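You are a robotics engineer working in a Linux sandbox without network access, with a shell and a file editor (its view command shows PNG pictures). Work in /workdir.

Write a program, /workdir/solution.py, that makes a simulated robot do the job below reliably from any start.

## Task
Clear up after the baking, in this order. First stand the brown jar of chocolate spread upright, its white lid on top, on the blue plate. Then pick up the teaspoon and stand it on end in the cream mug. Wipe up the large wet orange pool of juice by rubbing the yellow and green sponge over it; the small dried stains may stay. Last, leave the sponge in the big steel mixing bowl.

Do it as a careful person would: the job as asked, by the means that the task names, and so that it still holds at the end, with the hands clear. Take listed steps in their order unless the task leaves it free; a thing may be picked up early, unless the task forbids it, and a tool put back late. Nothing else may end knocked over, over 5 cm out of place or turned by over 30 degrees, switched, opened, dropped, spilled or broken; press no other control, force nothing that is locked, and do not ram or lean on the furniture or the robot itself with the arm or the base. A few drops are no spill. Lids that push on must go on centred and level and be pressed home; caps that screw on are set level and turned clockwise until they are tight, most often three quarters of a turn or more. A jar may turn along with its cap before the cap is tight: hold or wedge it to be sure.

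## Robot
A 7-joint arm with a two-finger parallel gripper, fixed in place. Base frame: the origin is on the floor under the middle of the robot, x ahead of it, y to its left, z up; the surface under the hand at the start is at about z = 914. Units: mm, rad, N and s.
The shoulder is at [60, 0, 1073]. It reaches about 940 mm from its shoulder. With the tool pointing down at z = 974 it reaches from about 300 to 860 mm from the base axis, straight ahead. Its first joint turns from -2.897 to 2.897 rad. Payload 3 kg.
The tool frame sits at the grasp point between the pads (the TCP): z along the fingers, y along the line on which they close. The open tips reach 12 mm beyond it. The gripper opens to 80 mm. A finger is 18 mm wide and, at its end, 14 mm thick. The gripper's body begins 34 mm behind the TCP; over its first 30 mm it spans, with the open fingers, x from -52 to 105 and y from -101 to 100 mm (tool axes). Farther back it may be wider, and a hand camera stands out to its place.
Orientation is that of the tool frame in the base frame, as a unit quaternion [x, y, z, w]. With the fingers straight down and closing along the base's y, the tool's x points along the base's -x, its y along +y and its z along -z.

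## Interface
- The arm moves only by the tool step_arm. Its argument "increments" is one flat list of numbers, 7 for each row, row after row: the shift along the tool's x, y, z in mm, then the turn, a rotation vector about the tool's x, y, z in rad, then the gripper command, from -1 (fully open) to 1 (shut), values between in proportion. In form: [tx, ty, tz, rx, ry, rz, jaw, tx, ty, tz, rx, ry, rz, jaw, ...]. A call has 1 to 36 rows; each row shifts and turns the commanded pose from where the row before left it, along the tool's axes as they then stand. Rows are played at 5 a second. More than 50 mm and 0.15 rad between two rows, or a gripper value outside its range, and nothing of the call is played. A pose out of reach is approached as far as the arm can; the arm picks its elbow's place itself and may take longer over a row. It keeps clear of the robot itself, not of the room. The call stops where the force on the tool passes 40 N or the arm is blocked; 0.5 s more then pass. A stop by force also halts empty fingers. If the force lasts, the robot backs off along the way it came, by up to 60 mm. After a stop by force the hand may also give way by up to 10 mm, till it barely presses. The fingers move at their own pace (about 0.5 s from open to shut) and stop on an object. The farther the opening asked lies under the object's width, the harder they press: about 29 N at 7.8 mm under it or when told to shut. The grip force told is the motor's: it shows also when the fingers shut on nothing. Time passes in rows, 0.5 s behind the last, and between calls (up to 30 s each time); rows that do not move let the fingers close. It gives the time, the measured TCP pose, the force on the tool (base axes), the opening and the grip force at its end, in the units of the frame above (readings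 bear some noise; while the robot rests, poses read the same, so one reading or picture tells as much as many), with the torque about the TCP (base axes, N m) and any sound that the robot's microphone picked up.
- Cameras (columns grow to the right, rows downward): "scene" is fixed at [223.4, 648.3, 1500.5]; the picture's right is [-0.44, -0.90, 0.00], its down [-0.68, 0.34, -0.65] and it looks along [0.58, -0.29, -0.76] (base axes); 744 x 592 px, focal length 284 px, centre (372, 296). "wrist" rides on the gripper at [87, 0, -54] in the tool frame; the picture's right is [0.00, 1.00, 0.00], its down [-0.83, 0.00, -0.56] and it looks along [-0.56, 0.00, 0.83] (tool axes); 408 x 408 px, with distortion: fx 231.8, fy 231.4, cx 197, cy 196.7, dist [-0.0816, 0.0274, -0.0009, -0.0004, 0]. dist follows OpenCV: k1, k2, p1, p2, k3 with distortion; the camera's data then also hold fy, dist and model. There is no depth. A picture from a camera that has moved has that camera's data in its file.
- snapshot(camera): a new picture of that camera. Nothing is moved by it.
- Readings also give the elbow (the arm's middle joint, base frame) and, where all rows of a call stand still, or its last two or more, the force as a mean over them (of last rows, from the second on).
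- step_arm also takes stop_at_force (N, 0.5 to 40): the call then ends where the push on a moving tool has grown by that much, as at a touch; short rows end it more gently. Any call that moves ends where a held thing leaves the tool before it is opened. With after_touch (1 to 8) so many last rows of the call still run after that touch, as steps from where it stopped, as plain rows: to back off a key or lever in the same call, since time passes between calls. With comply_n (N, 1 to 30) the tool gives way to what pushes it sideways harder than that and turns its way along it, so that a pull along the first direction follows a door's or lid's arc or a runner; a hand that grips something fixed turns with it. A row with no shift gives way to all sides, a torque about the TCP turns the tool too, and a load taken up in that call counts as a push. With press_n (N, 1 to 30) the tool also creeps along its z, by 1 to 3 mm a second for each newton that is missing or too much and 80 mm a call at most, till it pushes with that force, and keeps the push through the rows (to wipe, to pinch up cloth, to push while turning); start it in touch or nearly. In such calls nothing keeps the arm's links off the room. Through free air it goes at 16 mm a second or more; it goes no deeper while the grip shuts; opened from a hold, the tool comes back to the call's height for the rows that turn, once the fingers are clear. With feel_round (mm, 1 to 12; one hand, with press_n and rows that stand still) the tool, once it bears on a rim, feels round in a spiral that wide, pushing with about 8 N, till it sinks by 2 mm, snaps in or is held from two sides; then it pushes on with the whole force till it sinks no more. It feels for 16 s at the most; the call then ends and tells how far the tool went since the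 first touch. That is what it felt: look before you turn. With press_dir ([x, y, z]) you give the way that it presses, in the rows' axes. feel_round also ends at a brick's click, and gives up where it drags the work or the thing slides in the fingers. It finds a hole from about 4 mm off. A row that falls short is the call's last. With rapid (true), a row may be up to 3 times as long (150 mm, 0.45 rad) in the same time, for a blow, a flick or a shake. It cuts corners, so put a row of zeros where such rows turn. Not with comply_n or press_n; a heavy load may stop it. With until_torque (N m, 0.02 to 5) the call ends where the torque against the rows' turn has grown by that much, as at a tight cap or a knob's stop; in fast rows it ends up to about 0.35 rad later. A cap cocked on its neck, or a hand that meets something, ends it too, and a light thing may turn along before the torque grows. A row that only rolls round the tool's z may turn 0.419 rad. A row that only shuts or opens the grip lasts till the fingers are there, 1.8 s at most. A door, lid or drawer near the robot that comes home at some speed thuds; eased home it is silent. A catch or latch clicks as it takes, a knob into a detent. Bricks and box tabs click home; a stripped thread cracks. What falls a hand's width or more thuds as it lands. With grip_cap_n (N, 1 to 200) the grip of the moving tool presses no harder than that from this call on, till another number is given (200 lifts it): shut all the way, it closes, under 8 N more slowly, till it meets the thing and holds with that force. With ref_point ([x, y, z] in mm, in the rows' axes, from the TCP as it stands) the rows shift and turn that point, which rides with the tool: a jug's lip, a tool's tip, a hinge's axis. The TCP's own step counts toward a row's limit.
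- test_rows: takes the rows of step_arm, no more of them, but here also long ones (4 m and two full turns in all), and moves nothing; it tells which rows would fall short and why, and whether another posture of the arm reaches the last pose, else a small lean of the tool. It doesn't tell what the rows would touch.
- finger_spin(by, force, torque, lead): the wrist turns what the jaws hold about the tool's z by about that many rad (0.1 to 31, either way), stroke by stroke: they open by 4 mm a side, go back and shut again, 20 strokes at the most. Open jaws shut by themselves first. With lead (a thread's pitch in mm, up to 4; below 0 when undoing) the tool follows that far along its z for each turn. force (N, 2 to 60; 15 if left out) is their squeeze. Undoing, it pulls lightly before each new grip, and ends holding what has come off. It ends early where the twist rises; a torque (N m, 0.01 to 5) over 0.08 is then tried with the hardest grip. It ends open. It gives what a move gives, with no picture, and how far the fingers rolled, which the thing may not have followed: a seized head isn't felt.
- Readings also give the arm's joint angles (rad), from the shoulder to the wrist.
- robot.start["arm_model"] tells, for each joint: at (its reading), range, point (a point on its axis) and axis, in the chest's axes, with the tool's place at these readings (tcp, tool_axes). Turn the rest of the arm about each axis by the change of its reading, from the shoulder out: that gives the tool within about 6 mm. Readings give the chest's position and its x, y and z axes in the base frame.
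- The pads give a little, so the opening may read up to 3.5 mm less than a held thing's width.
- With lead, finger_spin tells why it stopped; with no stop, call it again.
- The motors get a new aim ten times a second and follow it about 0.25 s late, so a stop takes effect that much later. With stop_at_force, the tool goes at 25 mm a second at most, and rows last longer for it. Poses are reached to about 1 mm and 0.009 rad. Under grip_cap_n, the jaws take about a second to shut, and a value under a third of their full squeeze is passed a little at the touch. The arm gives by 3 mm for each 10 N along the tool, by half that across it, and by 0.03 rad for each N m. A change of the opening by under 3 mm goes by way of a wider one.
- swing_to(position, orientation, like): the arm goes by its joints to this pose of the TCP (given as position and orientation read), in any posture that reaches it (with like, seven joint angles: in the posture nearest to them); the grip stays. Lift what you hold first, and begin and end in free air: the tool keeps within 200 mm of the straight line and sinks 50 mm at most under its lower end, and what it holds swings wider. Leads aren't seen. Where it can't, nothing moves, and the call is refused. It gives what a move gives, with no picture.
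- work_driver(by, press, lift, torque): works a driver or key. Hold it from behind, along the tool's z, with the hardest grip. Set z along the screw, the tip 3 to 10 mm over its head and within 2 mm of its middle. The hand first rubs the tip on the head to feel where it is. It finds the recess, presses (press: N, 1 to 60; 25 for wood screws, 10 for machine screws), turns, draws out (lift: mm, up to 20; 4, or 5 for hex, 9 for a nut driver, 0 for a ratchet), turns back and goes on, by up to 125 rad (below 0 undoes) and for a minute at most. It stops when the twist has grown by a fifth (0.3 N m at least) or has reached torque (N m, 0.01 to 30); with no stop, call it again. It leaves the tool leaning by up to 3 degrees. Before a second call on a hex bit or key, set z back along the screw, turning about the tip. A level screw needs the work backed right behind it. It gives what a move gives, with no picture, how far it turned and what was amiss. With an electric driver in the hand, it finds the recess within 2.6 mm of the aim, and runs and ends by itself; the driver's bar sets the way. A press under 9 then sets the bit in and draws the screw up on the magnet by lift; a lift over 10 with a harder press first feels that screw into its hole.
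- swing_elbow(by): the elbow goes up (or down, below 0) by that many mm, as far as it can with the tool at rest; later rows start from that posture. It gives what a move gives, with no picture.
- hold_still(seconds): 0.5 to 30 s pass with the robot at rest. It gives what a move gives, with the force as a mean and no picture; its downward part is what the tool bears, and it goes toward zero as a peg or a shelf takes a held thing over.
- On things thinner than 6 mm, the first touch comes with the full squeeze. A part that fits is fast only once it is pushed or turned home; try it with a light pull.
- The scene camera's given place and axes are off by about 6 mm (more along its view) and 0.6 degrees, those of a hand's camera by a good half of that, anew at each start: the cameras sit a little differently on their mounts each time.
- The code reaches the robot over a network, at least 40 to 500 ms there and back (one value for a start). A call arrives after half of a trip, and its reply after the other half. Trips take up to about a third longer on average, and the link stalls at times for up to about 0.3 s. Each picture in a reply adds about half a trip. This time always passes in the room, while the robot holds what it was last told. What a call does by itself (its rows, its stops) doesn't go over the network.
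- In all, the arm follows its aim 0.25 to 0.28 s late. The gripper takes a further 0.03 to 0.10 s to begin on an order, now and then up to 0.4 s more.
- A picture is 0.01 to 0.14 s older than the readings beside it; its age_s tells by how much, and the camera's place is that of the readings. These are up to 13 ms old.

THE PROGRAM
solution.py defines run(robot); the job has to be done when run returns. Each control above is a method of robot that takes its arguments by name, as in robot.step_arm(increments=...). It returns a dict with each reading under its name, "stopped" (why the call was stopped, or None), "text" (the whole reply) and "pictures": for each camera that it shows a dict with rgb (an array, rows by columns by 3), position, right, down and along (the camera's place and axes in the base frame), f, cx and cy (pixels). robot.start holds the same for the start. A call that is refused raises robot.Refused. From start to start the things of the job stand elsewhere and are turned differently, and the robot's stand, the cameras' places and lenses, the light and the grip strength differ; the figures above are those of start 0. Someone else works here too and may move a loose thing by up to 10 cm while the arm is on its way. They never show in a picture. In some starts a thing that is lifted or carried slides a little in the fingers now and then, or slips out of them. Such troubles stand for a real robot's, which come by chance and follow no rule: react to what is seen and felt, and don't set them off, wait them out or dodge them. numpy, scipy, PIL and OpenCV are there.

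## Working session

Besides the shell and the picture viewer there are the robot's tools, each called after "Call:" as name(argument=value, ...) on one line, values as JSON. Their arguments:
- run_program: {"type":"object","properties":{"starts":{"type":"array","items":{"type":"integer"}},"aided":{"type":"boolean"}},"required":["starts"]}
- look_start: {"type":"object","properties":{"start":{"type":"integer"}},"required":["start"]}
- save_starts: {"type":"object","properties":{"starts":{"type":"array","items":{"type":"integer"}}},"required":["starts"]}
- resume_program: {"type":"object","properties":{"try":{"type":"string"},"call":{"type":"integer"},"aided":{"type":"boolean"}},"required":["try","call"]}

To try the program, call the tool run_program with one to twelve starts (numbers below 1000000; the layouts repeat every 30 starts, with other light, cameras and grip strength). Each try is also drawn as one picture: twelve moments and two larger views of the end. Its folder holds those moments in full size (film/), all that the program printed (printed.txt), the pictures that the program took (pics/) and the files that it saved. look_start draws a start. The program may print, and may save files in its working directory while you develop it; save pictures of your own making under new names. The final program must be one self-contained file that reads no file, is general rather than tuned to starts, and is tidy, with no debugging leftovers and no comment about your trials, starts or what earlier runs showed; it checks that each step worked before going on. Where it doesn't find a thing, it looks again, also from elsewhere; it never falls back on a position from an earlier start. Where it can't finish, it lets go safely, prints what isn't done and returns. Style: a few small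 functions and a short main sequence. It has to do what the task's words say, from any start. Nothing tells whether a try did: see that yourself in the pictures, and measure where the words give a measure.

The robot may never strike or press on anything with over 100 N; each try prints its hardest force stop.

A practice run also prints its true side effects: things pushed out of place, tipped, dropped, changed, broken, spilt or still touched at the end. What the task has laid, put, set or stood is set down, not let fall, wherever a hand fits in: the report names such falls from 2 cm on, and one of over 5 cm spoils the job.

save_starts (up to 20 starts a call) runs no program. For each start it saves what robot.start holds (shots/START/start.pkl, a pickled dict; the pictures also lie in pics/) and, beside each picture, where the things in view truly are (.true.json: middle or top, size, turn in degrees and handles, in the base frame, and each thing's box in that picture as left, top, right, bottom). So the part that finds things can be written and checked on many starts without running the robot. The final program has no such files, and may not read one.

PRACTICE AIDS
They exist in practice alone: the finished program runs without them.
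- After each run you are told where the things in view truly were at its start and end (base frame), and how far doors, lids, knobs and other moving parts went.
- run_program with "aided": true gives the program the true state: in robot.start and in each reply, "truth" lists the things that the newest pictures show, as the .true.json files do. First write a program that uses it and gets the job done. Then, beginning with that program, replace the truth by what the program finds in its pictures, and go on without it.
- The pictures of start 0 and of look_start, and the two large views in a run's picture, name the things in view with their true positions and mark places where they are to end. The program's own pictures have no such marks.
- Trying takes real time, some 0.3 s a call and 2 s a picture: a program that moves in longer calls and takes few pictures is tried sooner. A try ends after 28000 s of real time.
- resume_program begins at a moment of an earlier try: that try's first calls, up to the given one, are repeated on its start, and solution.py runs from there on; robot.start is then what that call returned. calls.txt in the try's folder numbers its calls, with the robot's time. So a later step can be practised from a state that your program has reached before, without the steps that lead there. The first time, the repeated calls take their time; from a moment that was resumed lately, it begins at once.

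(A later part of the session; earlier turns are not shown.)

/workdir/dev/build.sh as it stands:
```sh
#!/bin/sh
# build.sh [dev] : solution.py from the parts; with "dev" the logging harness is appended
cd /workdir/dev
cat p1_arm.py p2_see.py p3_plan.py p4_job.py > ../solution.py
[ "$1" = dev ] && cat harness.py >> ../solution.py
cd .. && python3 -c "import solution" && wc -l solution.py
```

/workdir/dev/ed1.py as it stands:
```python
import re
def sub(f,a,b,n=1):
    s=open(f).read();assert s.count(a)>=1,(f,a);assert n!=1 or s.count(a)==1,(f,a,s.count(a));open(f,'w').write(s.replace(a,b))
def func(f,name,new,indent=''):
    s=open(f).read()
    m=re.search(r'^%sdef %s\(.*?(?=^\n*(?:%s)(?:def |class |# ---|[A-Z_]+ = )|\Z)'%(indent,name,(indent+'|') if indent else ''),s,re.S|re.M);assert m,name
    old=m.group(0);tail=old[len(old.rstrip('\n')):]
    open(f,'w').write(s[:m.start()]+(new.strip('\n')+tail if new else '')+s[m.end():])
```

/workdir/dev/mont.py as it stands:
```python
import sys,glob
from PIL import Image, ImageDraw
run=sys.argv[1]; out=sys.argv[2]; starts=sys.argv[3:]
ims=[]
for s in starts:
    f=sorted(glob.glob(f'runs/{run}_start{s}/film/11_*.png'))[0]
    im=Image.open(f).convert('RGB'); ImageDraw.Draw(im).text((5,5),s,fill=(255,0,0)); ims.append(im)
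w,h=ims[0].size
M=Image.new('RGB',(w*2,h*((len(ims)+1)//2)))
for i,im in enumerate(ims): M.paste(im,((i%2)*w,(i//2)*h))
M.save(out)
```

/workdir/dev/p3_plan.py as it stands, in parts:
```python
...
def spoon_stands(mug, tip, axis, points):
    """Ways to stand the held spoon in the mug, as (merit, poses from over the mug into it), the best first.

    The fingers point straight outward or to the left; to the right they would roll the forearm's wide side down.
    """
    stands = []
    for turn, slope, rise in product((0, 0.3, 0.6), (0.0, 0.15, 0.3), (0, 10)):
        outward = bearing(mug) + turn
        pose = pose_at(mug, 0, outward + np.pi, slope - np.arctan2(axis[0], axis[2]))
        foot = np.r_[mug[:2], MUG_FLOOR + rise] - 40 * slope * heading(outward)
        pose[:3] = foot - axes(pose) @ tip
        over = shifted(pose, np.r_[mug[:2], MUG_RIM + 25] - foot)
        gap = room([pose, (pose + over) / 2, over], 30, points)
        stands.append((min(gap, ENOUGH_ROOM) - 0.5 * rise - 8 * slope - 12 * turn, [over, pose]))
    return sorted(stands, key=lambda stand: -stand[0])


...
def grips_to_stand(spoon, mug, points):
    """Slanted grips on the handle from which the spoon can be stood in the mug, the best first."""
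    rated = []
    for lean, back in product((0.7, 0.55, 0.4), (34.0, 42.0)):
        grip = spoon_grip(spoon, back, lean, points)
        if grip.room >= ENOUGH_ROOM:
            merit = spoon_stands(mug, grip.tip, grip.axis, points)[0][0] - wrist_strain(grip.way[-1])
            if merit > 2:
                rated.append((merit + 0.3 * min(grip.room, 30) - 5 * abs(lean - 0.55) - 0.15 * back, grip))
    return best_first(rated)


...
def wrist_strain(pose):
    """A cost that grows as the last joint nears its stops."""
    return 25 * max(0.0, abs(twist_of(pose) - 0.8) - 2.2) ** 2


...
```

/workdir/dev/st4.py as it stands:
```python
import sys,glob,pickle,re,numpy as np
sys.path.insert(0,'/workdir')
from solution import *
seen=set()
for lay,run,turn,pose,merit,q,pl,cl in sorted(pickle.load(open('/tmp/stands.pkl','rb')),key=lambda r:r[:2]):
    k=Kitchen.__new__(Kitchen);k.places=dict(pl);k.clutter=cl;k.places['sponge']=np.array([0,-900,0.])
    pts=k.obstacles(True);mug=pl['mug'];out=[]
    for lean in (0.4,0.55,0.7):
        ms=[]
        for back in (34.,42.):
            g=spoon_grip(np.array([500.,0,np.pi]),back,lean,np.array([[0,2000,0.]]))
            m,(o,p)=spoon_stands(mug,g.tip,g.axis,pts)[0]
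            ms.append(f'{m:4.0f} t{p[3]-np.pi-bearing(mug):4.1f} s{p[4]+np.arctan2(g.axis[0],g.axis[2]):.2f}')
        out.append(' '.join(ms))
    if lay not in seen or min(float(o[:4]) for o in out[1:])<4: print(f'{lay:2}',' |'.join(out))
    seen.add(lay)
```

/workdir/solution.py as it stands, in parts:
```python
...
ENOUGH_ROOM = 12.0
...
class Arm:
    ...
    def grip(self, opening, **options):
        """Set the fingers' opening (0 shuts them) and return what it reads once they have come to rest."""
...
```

```bash
cd /workdir/dev; python3 - <<'E'
from ed1 import *
f='p3_plan.py'
sub(f,'''    The fingers point straight outward or to the left; to the right they would roll the forearm's wide side down.
''','''    The fingers should point straight outward; a turn to the right costs most, as it rolls the forearm's wide side down.
''')
sub(f,'''    for turn, slope, rise in product((0, 0.3, 0.6), (0.0, 0.15, 0.3), (0, 10)):''','''    for (turn, cost), slope, rise in product(((0, 0), (0.3, 4), (0.6, 7), (-0.3, 10)), (0.0, 0.15, 0.3), (0, 10)):''')
sub(f,'- 8 * slope - 12 * turn, [over, pose]','- 8 * slope - cost, [over, pose]')
sub(f,'''        if grip.room >= ENOUGH_ROOM:
            merit = spoon_stands(mug, grip.tip, grip.axis, points)[0][0] - wrist_strain(grip.way[-1])
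            if merit > 2:
                rated.append((merit + 0.3 * min(grip.room, 30) - 5 * abs(lean - 0.55) - 0.15 * back, grip))
''','''        strain = wrist_strain(grip.way[-1])
        if grip.room >= ENOUGH_ROOM and strain < 8:
            merit = spoon_stands(mug, grip.tip, grip.axis, points)[0][0]
            if merit > -2:
                rated.append((merit - strain + 0.3 * min(grip.room, 30) - 5 * abs(lean - 0.55) - 0.15 * back, grip))
''')
E
sh build.sh; awk 'length>120' ../solution.py; cd ..; python3 dev/st4.py | awk '/t *-0.3|t 0.3|t 0.6/'; sh dev/build.sh dev
```

```text
1193 solution.py
14   -1 t 0.0 s0.15    2 t-0.3 s0.00 |   6 t 0.0 s0.00    6 t 0.0 s0.00 |   1 t 0.0 s0.00    1 t-0.3 s0.00
17    3 t 0.3 s0.00    5 t 0.6 s0.00 |   8 t 0.0 s0.00   12 t 0.0 s0.00 |   7 t 0.0 s0.00   11 t 0.0 s0.00
1278 solution.py
```

Call:
run_program(starts=[403,387,388,390,391,397,398,374,370,371,377,381], aided=true)

```text
start 403: the program ran to its end; ended at 288 s after 161 calls; force stops 0; side effects: none; picture: runs/040_start403/film.png
truly, at the start (base frame, mm): choc spread jar middle [488.0, 177.0, 973.0], turned -45.0 degrees; side plate middle [629.0, -70.0, 924.0], turned 135.0 degrees; teaspoon middle [499.0, 470.0, 921.0], turned -68.0 degrees; mug middle [637.0, 502.0, 961.0], turned -131.0 degrees; sponge middle [459.0, 625.0, 930.0]; steel mixing bowl middle [488.0, 177.0, 976.0], turned -45.0 degrees; lid middle [488.0, 177.0, 1021.0], turned -45.0 degrees; side plate middle [686.0, 318.0, 924.0], turned -45.0 degrees
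truly, at the end (base frame, mm): choc spread jar middle [628.0, -70.0, 975.0], turned -74.0 degrees; side plate middle [629.0, -70.0, 924.0], turned 135.0 degrees; teaspoon middle [668.0, 524.0, 984.0], turned -143.0 degrees; mug middle [637.0, 502.0, 961.0], turned -132.0 degrees; sponge middle [489.0, 178.0, 934.0]; steel mixing bowl middle [488.0, 177.0, 976.0], turned -45.0 degrees; lid middle [628.0, -70.0, 1024.0], turned -74.0 degrees; side plate middle [686.0, 318.0, 924.0], turned -45.0 degrees
truly, parts that move: coffee drawer slides from 0 (shut) to 380 (open) mm: 0 at the start, 0 to 0 on the way, 0 at the end; degreaser trigger turns from 0 (shut) to 22 (open) degrees: -0 at the start, -0 to -0 on the way, -0 at the end
All done.
t 287.8 calls 161

start 387: the program ran to its end; ended at 385 s after 208 calls; force stops 0; side effects: none; picture: runs/040_start387/film.png
truly, at the start (base frame, mm): choc spread jar middle [488.0, 177.0, 973.0], turned -45.0 degrees; side plate middle [702.0, -66.0, 924.0], turned -69.0 degrees; teaspoon middle [557.0, 479.0, 921.0], turned 125.0 degrees; mug middle [616.0, 561.0, 961.0], turned 157.0 degrees; sponge middle [386.0, 505.0, 930.0]; steel mixing bowl middle [488.0, 177.0, 976.0], turned -45.0 degrees; can lid middle [240.0, 721.0, 1024.0], turned -45.0 degrees; pod jar lid middle [141.0, 764.0, 1028.0], turned 17.0 degrees; coffee pod middle [255.0, 615.0, 936.0], turned -45.0 degrees
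truly, at the end (base frame, mm): choc spread jar middle [703.0, -66.0, 975.0], turned -73.0 degrees; side plate middle [702.0, -66.0, 924.0], turned -69.0 degrees; teaspoon middle [646.0, 571.0, 985.0], turned -129.0 degrees; mug middle [616.0, 561.0, 961.0], turned 157.0 degrees; sponge middle [491.0, 179.0, 934.0]; steel mixing bowl middle [488.0, 177.0, 976.0], turned -45.0 degrees; lid middle [703.0, -66.0, 1024.0], turned -73.0 degrees; side plate middle [686.0, 318.0, 924.0], turned -45.0 degrees
truly, parts that move: utensil drawer slides from 0 (shut) to 380 (open) mm: 0 at the start, 0 to 0 on the way, 0 at the end; coffee drawer slides from 0 (shut) to 380 (open) mm: 0 at the start, 0 to 0 on the way, 0 at the end
stand_spoon_in_mug: the fingers did not get the spoon's handle
All done.
t 384.6 calls 208

start 388: the program ran to its end; ended at 361 s after 178 calls; force stops 0; side effects: none; picture: runs/040_start388/film.png
truly, at the start (base frame, mm): choc spread jar middle [417.0, 177.0, 973.0], turned -45.0 degrees; side plate middle [616.0, -53.0, 924.0], turned -79.0 degrees; teaspoon middle [535.0, 476.0, 921.0], turned 44.0 degrees; mug middle [448.0, 568.0, 961.0], turned -8.0 degrees; sponge middle [314.0, 624.0, 930.0]; steel mixing bowl middle [417.0, 177.0, 976.0], turned -45.0 degrees; can lid middle [170.0, 721.0, 1024.0], turned -45.0 degrees; coffee pod middle [184.0, 615.0, 936.0], turned -45.0 degrees; pod jar lid middle [71.0, 764.0, 1028.0], turned 17.0 degrees; coffee pod middle [237.0, 668.0, 936.0], turned -5.0 degrees; food can middle [170.0, 721.0, 968.0], turned -45.0 degrees
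truly, at the end (base frame, mm): choc spread jar middle [615.0, -55.0, 975.0], turned -77.0 degrees; side plate middle [616.0, -53.0, 924.0], turned -79.0 degrees; teaspoon middle [441.0, 590.0, 985.0], turned -117.0 degrees; mug middle [448.0, 568.0, 961.0], turned -8.0 degrees; sponge middle [418.0, 178.0, 934.0]; steel mixing bowl middle [417.0, 177.0, 976.0], turned -45.0 degrees; lid middle [615.0, -55.0, 1024.0], turned -77.0 degrees; side plate middle [615.0, 318.0, 924.0], turned -45.0 degrees
truly, parts that move: degreaser trigger turns from 0 (shut) to 22 (open) degrees: -0 at the start, -0 to -0 on the way, -0 at the end
All done.
t 360.5 calls 178

start 390: the program ran to its end; ended at 251 s after 139 calls; force stops 0; side effects: none; picture: runs/040_start390/film.png
truly, at the start (base frame, mm): choc spread jar middle [453.0, 212.0, 973.0], turned -45.0 degrees; side plate middle [741.0, -85.0, 924.0], turned -62.0 degrees; teaspoon middle [363.0, 464.0, 921.0], turned -177.0 degrees; mug middle [548.0, 595.0, 961.0], turned -66.0 degrees; sponge middle [395.0, 676.0, 930.0]; steel mixing bowl middle [453.0, 212.0, 976.0], turned -45.0 degrees; lid middle [453.0, 212.0, 1021.0], turned -45.0 degrees
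truly, at the end (base frame, mm): choc spread jar middle [740.0, -82.0, 975.0], turned -81.0 degrees; side plate middle [741.0, -85.0, 924.0], turned -62.0 degrees; teaspoon middle [559.0, 625.0, 985.0], turned -131.0 degrees; mug middle [548.0, 595.0, 961.0], turned -66.0 degrees; sponge middle [457.0, 214.0, 934.0]; steel mixing bowl middle [453.0, 212.0, 976.0], turned -45.0 degrees; side plate middle [651.0, 354.0, 924.0], turned -45.0 degrees; lid middle [740.0, -82.0, 1024.0], turned -81.0 degrees
truly, parts that move: coffee drawer slides from 0 (shut) to 380 (open) mm: 0 at the start, 0 to 0 on the way, 0 at the end; degreaser trigger turns from 0 (shut) to 22 (open) degrees: -0 at the start, -0 to -0 on the way, -0 at the end
All done.
t 250.6 calls 139

start 391: the program ran to its end; ended at 291 s after 170 calls; force stops 0; side effects: none; picture: runs/040_start391/film.png
truly, at the start (base frame, mm): choc spread jar middle [488.0, 177.0, 973.0], turned -45.0 degrees; side plate middle [718.0, -66.0, 924.0], turned -52.0 degrees; teaspoon middle [422.0, 390.0, 921.0], turned -163.0 degrees; mug middle [549.0, 543.0, 961.0], turned 111.0 degrees; sponge middle [378.0, 566.0, 930.0]; steel mixing bowl middle [488.0, 177.0, 976.0], turned -45.0 degrees; lid middle [488.0, 177.0, 1021.0], turned -45.0 degrees
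truly, at the end (base frame, mm): choc spread jar middle [719.0, -67.0, 975.0], turned -73.0 degrees; side plate middle [718.0, -66.0, 924.0], turned -52.0 degrees; teaspoon middle [574.0, 539.0, 985.0], turned -134.0 degrees; mug middle [549.0, 543.0, 961.0], turned 111.0 degrees; sponge middle [490.0, 178.0, 934.0]; steel mixing bowl middle [488.0, 177.0, 976.0], turned -45.0 degrees; side plate middle [686.0, 318.0, 924.0], turned -45.0 degrees; lid middle [719.0, -67.0, 1024.0], turned -73.0 degrees
truly, parts that move: coffee drawer slides from 0 (shut) to 380 (open) mm: 0 at the start, 0 to 0 on the way, 0 at the end; degreaser trigger turns from 0 (shut) to 22 (open) degrees: -0 at the start, -0 to -0 on the way, -0 at the end
All done.
t 291.3 calls 170

start 397: the program ran to its end; ended at 364 s after 193 calls; force stops 0; side effects: none; picture: runs/040_start397/film.png
truly, at the start (base frame, mm): choc spread jar middle [523.0, 141.0, 973.0], turned -45.0 degrees; side plate middle [717.0, -127.0, 924.0], turned -20.0 degrees; teaspoon middle [564.0, 605.0, 921.0], turned 97.0 degrees; mug middle [648.0, 481.0, 961.0], turned 38.0 degrees; sponge middle [393.0, 511.0, 930.0]; steel mixing bowl middle [523.0, 141.0, 976.0], turned -45.0 degrees; coffee pod middle [290.0, 580.0, 936.0], turned -45.0 degrees; can lid middle [276.0, 686.0, 1024.0], turned -45.0 degrees; coffee pod middle [343.0, 633.0, 936.0], turned -5.0 degrees; lid middle [523.0, 141.0, 1021.0], turned -45.0 degrees; pod jar lid middle [177.0, 728.0, 1028.0], turned 17.0 degrees; food can middle [276.0, 686.0, 968.0], turned -45.0 degrees
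truly, at the end (base frame, mm): choc spread jar middle [719.0, -129.0, 975.0], turned -73.0 degrees; side plate middle [717.0, -127.0, 924.0], turned -20.0 degrees; teaspoon middle [651.0, 485.0, 986.0], turned -136.0 degrees; mug middle [648.0, 481.0, 961.0], turned 38.0 degrees; sponge middle [528.0, 142.0, 934.0]; steel mixing bowl middle [523.0, 141.0, 976.0], turned -45.0 degrees; side plate middle [721.0, 283.0, 924.0], turned -45.0 degrees; lid middle [719.0, -129.0, 1024.0], turned -73.0 degrees
truly, parts that move: utensil drawer slides from 0 (shut) to 380 (open) mm: 0 at the start, 0 to 0 on the way, 0 at the end; coffee drawer slides from 0 (shut) to 380 (open) mm: 0 at the start, 0 to 0 on the way, 0 at the end; degreaser trigger turns from 0 (shut) to 22 (open) degrees: -0 at the start, -0 to -0 on the way, -0 at the end
stand_spoon_in_mug: the fingertips did not touch down beside the spoon
All done.
t 364.0 calls 193

start 398: the program ran to its end; ended at 237 s after 139 calls; force stops 0; side effects: none; picture: runs/040_start398/film.png
truly, at the start (base frame, mm): choc spread jar middle [420.0, -170.0, 973.0], turned -90.0 degrees; side plate middle [407.0, -604.0, 924.0], turned -103.0 degrees; teaspoon middle [561.0, 118.0, 921.0], turned -54.0 degrees; mug middle [706.0, 6.0, 961.0], turned -168.0 degrees; sponge middle [689.0, 127.0, 930.0]; steel mixing bowl middle [420.0, -170.0, 976.0], turned -90.0 degrees; lid middle [420.0, -170.0, 1021.0], turned -90.0 degrees
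truly, at the end (base frame, mm): choc spread jar middle [407.0, -605.0, 975.0], turned -125.0 degrees; side plate middle [407.0, -604.0, 924.0], turned -103.0 degrees; teaspoon middle [744.0, 8.0, 984.0], turned -179.0 degrees; mug middle [706.0, 6.0, 961.0], turned -168.0 degrees; sponge middle [421.0, -172.0, 934.0]; steel mixing bowl middle [420.0, -170.0, 976.0], turned -90.0 degrees; side plate middle [660.0, -210.0, 924.0], turned -90.0 degrees
truly, parts that move: coffee drawer slides from 0 (shut) to 380 (open) mm: 0 at the start, 0 to 0 on the way, 0 at the end; degreaser trigger turns from 0 (shut) to 22 (open) degrees: -0 at the start, -0 to -0 on the way, -0 at the end; utensil drawer slides from 0 (shut) to 380 (open) mm: 0 at the start, 0 to 0 on the way, 0 at the end
All done.
t 236.6 calls 139

start 374: the program ran to its end; ended at 323 s after 159 calls; force stops 0; side effects: none; picture: runs/040_start374/film.png
truly, at the start (base frame, mm): choc spread jar middle [470.0, -220.0, 973.0], turned -90.0 degrees; side plate middle [446.0, -556.0, 924.0], turned 179.0 degrees; teaspoon middle [583.0, 0.0, 921.0], turned -102.0 degrees; mug middle [856.0, -36.0, 961.0], turned 20.0 degrees; sponge middle [693.0, 97.0, 930.0]; steel mixing bowl middle [470.0, -220.0, 976.0], turned -90.0 degrees; lid middle [470.0, -220.0, 1021.0], turned -90.0 degrees
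truly, at the end (base frame, mm): choc spread jar middle [448.0, -558.0, 975.0], turned -117.0 degrees; side plate middle [446.0, -556.0, 924.0], turned 179.0 degrees; teaspoon middle [862.0, -44.0, 985.0], turned 179.0 degrees; mug middle [856.0, -36.0, 961.0], turned 20.0 degrees; sponge middle [472.0, -224.0, 934.0]; steel mixing bowl middle [470.0, -220.0, 976.0], turned -90.0 degrees; side plate middle [710.0, -260.0, 924.0], turned -90.0 degrees; lid middle [448.0, -558.0, 1024.0], turned -117.0 degrees
truly, parts that move: coffee drawer slides from 0 (shut) to 380 (open) mm: 0 at the start, 0 to 0 on the way, 0 at the end; degreaser trigger turns from 0 (shut) to 22 (open) degrees: -0 at the start, -0 to -0 on the way, -0 at the end; utensil drawer slides from 0 (shut) to 380 (open) mm: 0 at the start, 0 to 0 on the way, 0 at the end
All done.
t 322.1 calls 159

start 370: the program ran to its end; ended at 297 s after 165 calls; force stops 0; side effects: none; picture: runs/040_start370/film.png
truly, at the start (base frame, mm): choc spread jar middle [453.0, 212.0, 973.0], turned -45.0 degrees; side plate middle [665.0, -66.0, 924.0], turned -115.0 degrees; teaspoon middle [459.0, 524.0, 921.0], turned 153.0 degrees; mug middle [620.0, 605.0, 961.0], turned 93.0 degrees; sponge middle [276.0, 533.0, 930.0]; steel mixing bowl middle [453.0, 212.0, 976.0], turned -45.0 degrees; lid middle [453.0, 212.0, 1021.0], turned -45.0 degrees
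truly, at the end (base frame, mm): choc spread jar middle [665.0, -66.0, 975.0], turned -80.0 degrees; side plate middle [665.0, -66.0, 924.0], turned -115.0 degrees; teaspoon middle [637.0, 601.0, 985.0], turned -128.0 degrees; mug middle [620.0, 605.0, 961.0], turned 93.0 degrees; sponge middle [457.0, 213.0, 934.0]; steel mixing bowl middle [453.0, 212.0, 976.0], turned -45.0 degrees; side plate middle [651.0, 354.0, 924.0], turned -45.0 degrees
truly, parts that move: coffee drawer slides from 0 (shut) to 380 (open) mm: 0 at the start, 0 to 0 on the way, 0 at the end; degreaser trigger turns from 0 (shut) to 22 (open) degrees: -0 at the start, -0 to -0 on the way, -0 at the end
All done.
t 296.7 calls 165

start 371: the program ran to its end; ended at 289 s after 163 calls; force stops 0; side effects: none; picture: runs/040_start371/film.png
truly, at the start (base frame, mm): choc spread jar middle [488.0, 177.0, 973.0], turned -45.0 degrees; side plate middle [663.0, -63.0, 924.0], turned 81.0 degrees; teaspoon middle [307.0, 535.0, 921.0], turned -131.0 degrees; mug middle [676.0, 567.0, 961.0], turned 16.0 degrees; sponge middle [426.0, 393.0, 930.0]; steel mixing bowl middle [488.0, 177.0, 976.0], turned -45.0 degrees; lid middle [488.0, 177.0, 1021.0], turned -45.0 degrees
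truly, at the end (base frame, mm): choc spread jar middle [664.0, -62.0, 975.0], turned -74.0 degrees; side plate middle [663.0, -63.0, 924.0], turned 81.0 degrees; teaspoon middle [675.0, 570.0, 983.0], turned -143.0 degrees; mug middle [677.0, 565.0, 961.0], turned 14.0 degrees; sponge middle [489.0, 178.0, 934.0]; steel mixing bowl middle [488.0, 177.0, 976.0], turned -45.0 degrees; lid middle [664.0, -62.0, 1024.0], turned -74.0 degrees; side plate middle [686.0, 318.0, 924.0], turned -45.0 degrees
truly, parts that move: coffee drawer slides from 0 (shut) to 380 (open) mm: 0 at the start, 0 to 0 on the way, 0 at the end; degreaser trigger turns from 0 (shut) to 22 (open) degrees: -0 at the start, -0 to -0 on the way, -0 at the end
All done.
t 288.3 calls 163

start 377: the program ran to its end; ended at 277 s after 145 calls; force stops 0; side effects: none; picture: runs/040_start377/film.png
truly, at the start (base frame, mm): choc spread jar middle [470.0, -220.0, 973.0], turned -90.0 degrees; side plate middle [468.0, -533.0, 924.0], turned 15.0 degrees; teaspoon middle [582.0, 0.0, 921.0], turned -94.0 degrees; mug middle [829.0, 83.0, 961.0], turned -175.0 degrees; sponge middle [675.0, 126.0, 930.0]; steel mixing bowl middle [470.0, -220.0, 976.0], turned -90.0 degrees; can lid middle [680.0, 340.0, 1024.0], turned -90.0 degrees; pod jar lid middle [640.0, 440.0, 1028.0], turned -28.0 degrees; coffee pod middle [615.0, 255.0, 936.0], turned -90.0 degrees
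truly, at the end (base frame, mm): choc spread jar middle [468.0, -534.0, 975.0], turned -114.0 degrees; side plate middle [468.0, -533.0, 924.0], turned 15.0 degrees; teaspoon middle [870.0, 90.0, 986.0], turned -163.0 degrees; mug middle [829.0, 83.0, 961.0], turned -175.0 degrees; sponge middle [472.0, -220.0, 934.0]; steel mixing bowl middle [470.0, -220.0, 976.0], turned -90.0 degrees; lid middle [468.0, -534.0, 1024.0], turned -114.0 degrees; side plate middle [710.0, -260.0, 924.0], turned -90.0 degrees
truly, parts that move: coffee drawer slides from 0 (shut) to 380 (open) mm: 0 at the start, 0 to 0 on the way, 0 at the end; utensil drawer slides from 0 (shut) to 380 (open) mm: 0 at the start, 0 to 0 on the way, 0 at the end; degreaser trigger turns from 0 (shut) to 22 (open) degrees: -0 at the start, -0 to -0 on the way, -0 at the end
All done.
t 276.0 calls 145

start 381: the program ran to its end; ended at 303 s after 149 calls; force stops 0; side effects: none; picture: runs/040_start381/film.png
truly, at the start (base frame, mm): choc spread jar middle [453.0, 141.0, 973.0], turned -45.0 degrees; side plate middle [662.0, -148.0, 924.0], turned -119.0 degrees; teaspoon middle [363.0, 402.0, 921.0], turned 29.0 degrees; mug middle [545.0, 500.0, 961.0], turned 54.0 degrees; sponge middle [385.0, 590.0, 930.0]; steel mixing bowl middle [453.0, 141.0, 976.0], turned -45.0 degrees; lid middle [453.0, 141.0, 1021.0], turned -45.0 degrees; coffee pod middle [219.0, 580.0, 936.0], turned -45.0 degrees; can lid middle [205.0, 686.0, 1024.0], turned -45.0 degrees; coffee pod middle [272.0, 633.0, 936.0], turned -5.0 degrees
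truly, at the end (base frame, mm): choc spread jar middle [662.0, -146.0, 975.0], turned -79.0 degrees; side plate middle [662.0, -148.0, 924.0], turned -119.0 degrees; teaspoon middle [549.0, 499.0, 984.0], turned -132.0 degrees; mug middle [545.0, 500.0, 961.0], turned 54.0 degrees; sponge middle [454.0, 143.0, 934.0]; steel mixing bowl middle [453.0, 141.0, 976.0], turned -45.0 degrees; side plate middle [651.0, 283.0, 924.0], turned -45.0 degrees; lid middle [662.0, -146.0, 1024.0], turned -79.0 degrees
truly, parts that move: utensil drawer slides from 0 (shut) to 380 (open) mm: 0 at the start, 0 to 0 on the way, 0 at the end; coffee drawer slides from 0 (shut) to 380 (open) mm: 0 at the start, 0 to 0 on the way, 0 at the end; degreaser trigger turns from 0 (shut) to 22 (open) degrees: -0 at the start, -0 to -0 on the way, -0 at the end
All done.
t 301.9 calls 149
```

```bash
cd /workdir; for r in runs/040_*/; do grep -E "TOUCH @ feel lower_spoon" $r/spy.txt | tail -1 | sed "s#^#${r:5:12} #; s/ F \[[^]]*\]//; s/@.*//" | cut -c1-150; grep spoon_stands $r/spy.txt | tail -1;  done; grep -c leant runs/040_*/spy.txt | grep -v ':0'; python3 dev/mont.py 040 /tmp/m1.png 403 387 388 390 391 397 398 374 370 371 377 381; python3 -c "
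from PIL import Image
im=Image.open('/tmp/m1.png');w,h=im.size
M=Image.new('RGB',(4*400,3*320))
for i in range(12): M.paste(im.crop(((i%2)*640+68,(i//2)*400,(i%2)*640+572,(i//2)*400+400)).resize((400,320)),((i%4)*400,(i//4)*320))
M.save('/tmp/m1.png')"
```

```text
040_start370 108 step_ 181.0 [626, 586, 1028] w 7.4 26.4 q [0.8, 0.6, -0.0, 1.6, -0.0, 0.0, 0.0] TOUCH 
   # spoon_stands merit 8.1 [ 624.27  586.93 1029.96    3.95   -0.86]
040_start371 108 step_ 178.6 [665, 559, 1022] w 6.9 31.1 q [0.7, 0.7, 0.0, 1.6, 0.1, -0.1, -0.1] TOUCH 
   # spoon_stands merit 5.8 [ 664.65  557.97 1035.88    3.89   -0.95]
040_start374 108 step_ 206.6 [830, -42, 1031] w 7.4 27.2 q [-0.1, 0.5, 0.1, 1.9, 0.2, -0.3, -0.2] TOUCH 
   # spoon_stands merit 10.5 [ 830.32  -41.94 1031.85    3.09   -1.  ]
040_start377 82 step_ 140.3 [841, 81, 1021] w 6.7 30.2 q [-0.3, 0.7, 0.6, 1.5, 2.1, 0.1, -2.5] TOUCH 
   # spoon_stands merit 0.9 [ 839.91   79.35 1031.09    3.55   -1.16]
040_start381 82 step_ 150.0 [537, 486, 1030] w 7.4 22.3 q [0.8, 0.3, -0.0, 2.2, -0.0, -0.2, 0.0] TOUCH 
   # spoon_stands merit 9.0 [ 537.76  486.79 1031.33    3.94   -0.86]
040_start387 149 step_ 261.0 [625, 549, 1032] w 7.3 26.3 q [0.8, 0.6, 0.0, 1.8, 0.3, -0.1, -0.3] TOUCH 
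   # spoon_stands merit 9.0 [ 624.88  550.75 1032.38    3.91   -0.94]
040_start388 110 step_ 206.8 [426, 565, 1030] w 6.9 28.8 q [1.1, 0.3, -0.1, 2.3, -0.1, -0.4, 0.1] TOUCH 
   # spoon_stands merit 8.6 [ 425.53  565.21 1030.68    4.13   -0.98]
040_start390 78 step_ 121.4 [547, 612, 1027] w 6.9 30.6 q [1.0, 0.6, -0.2, 1.8, -0.5, -0.3, 0.5] TOUCH 
   # spoon_stands merit 5.8 [ 547.51  611.34 1027.29    4.04   -1.02]
040_start391 109 step_ 170.7 [550, 518, 1032] w 6.9 26.0 q [0.7, 0.4, 0.1, 2.1, 0.1, -0.4, -0.1] TOUCH 
   # spoon_stands merit 9.4 [ 549.4   519.68 1032.61    3.95   -0.99]
040_start397 138 step_ 245.7 [625, 467, 1031] w 6.8 29.3 q [0.7, 0.4, -0.0, 2.0, 0.3, -0.1, -0.3] TOUCH 
   # spoon_stands merit 9.1 [ 624.35  467.54 1032.22    3.83   -0.87]
040_start398 80 step_ 118.5 [724, 8, 1031] w 7.3 29.7 q [-0.1, 0.3, 0.1, 2.3, 0.2, -0.3, -0.2] TOUCH 
   # spoon_stands merit 9.6 [ 723.45    7.58 1032.42    3.15   -0.88]
040_start403 108 step_ 179.6 [655, 508, 1023] w 6.6 21.0 q [0.7, 0.6, 0.0, 1.8, 0.1, -0.1, -0.1] TOUCH 
   # spoon_stands merit 4.0 [ 655.41  509.88 1034.39    3.86   -0.87]
```

View /tmp/m1.png

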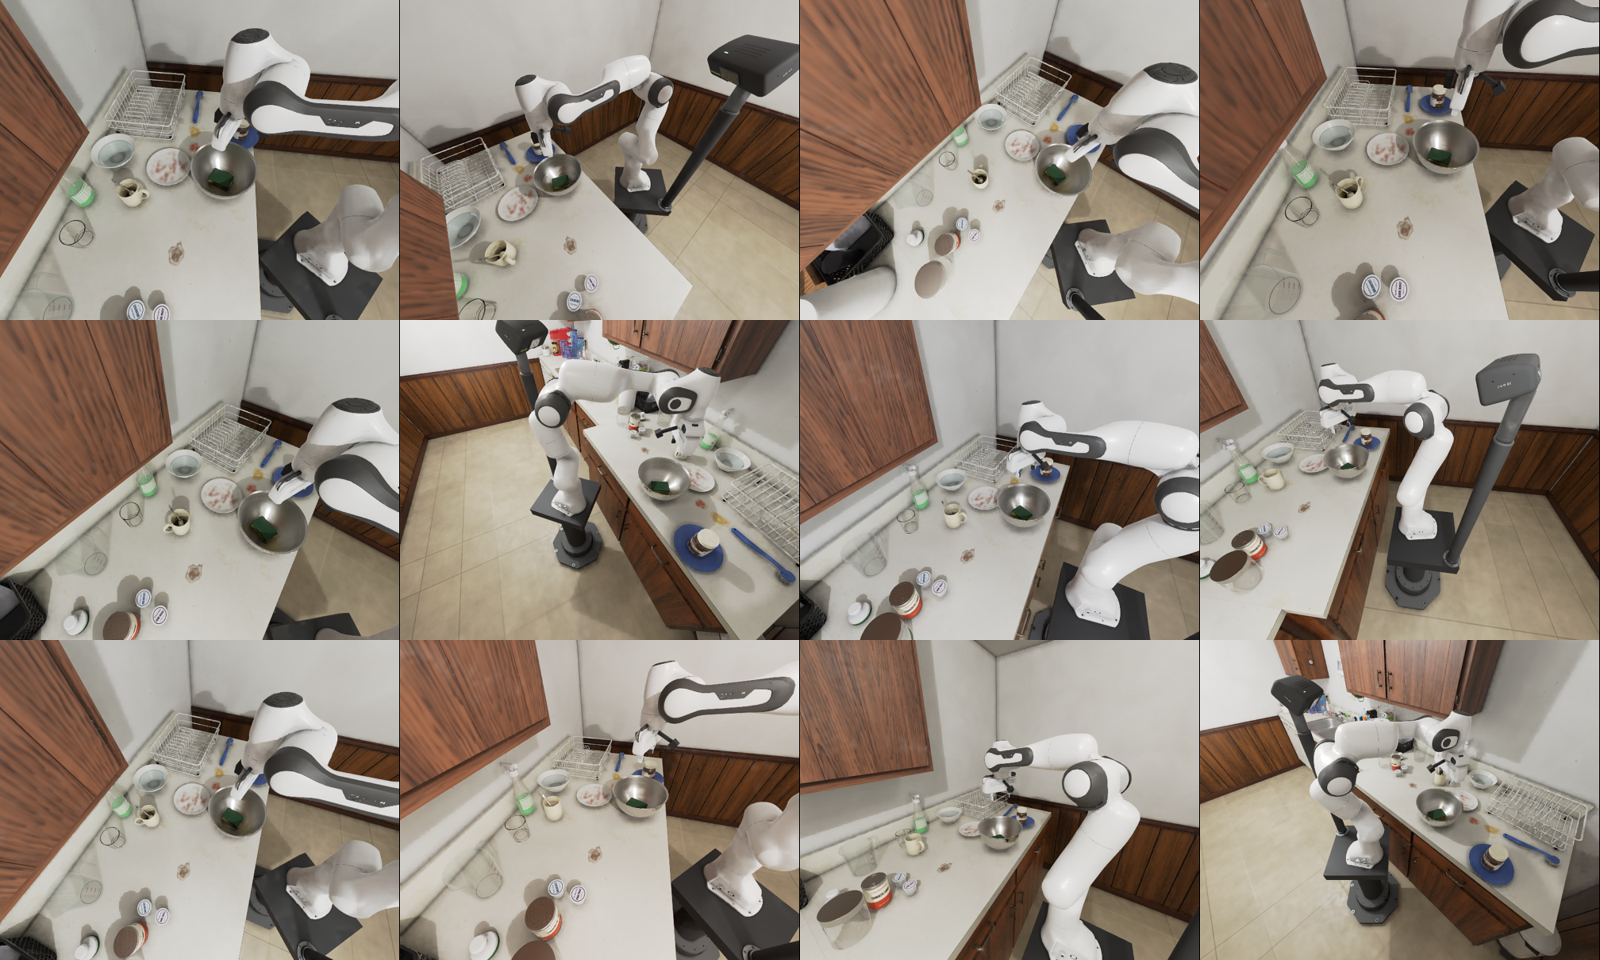

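```bash
cd /workdir; sh dev/build.sh; cp solution.py dev/old/final_b.py; md5sum solution.py; diff dev/old/final_a.py solution.py
```

```text
1193 solution.py
12daf6865bde231d0482d6e2f39caf0d  solution.py
642c642,645
<     """Ways to stand the held spoon in the mug, as (merit, poses from over the mug into it), the best first."""
---
>     """Ways to stand the held spoon in the mug, as (merit, poses from over the mug into it), the best first.
> 
>     The fingers should point straight outward; a turn to the right costs most, as it rolls the forearm's wide side down.
>     """
644c647
<     for turn, slope, rise in product((0, 0.3, -0.3, 0.6, -0.6), (0.0, 0.15, 0.3), (0, 10)):
---
>     for (turn, cost), slope, rise in product(((0, 0), (0.3, 4), (0.6, 7), (-0.3, 10)), (0.0, 0.15, 0.3), (0, 10)):
651c654
<         stands.append((min(gap, ENOUGH_ROOM) - 0.5 * rise - 8 * slope - 3 * abs(turn), [over, pose]))
---
>         stands.append((min(gap, ENOUGH_ROOM) - 0.5 * rise - 8 * slope - cost, [over, pose]))
664,667c667,671
<         if grip.room >= ENOUGH_ROOM:
<             merit = spoon_stands(mug, grip.tip, grip.axis, points)[0][0] - wrist_strain(grip.way[-1])
<             if merit > 2:
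<                 rated.append((merit + 0.3 * min(grip.room, 30) - 5 * abs(lean - 0.55) - 0.15 * back, grip))
---
>         strain = wrist_strain(grip.way[-1])
>         if grip.room >= ENOUGH_ROOM and strain < 8:
>             merit = spoon_stands(mug, grip.tip, grip.axis, points)[0][0]
>             if merit > -2:
>                 rated.append((merit - strain + 0.3 * min(grip.room, 30) - 5 * abs(lean - 0.55) - 0.15 * back, grip))
```

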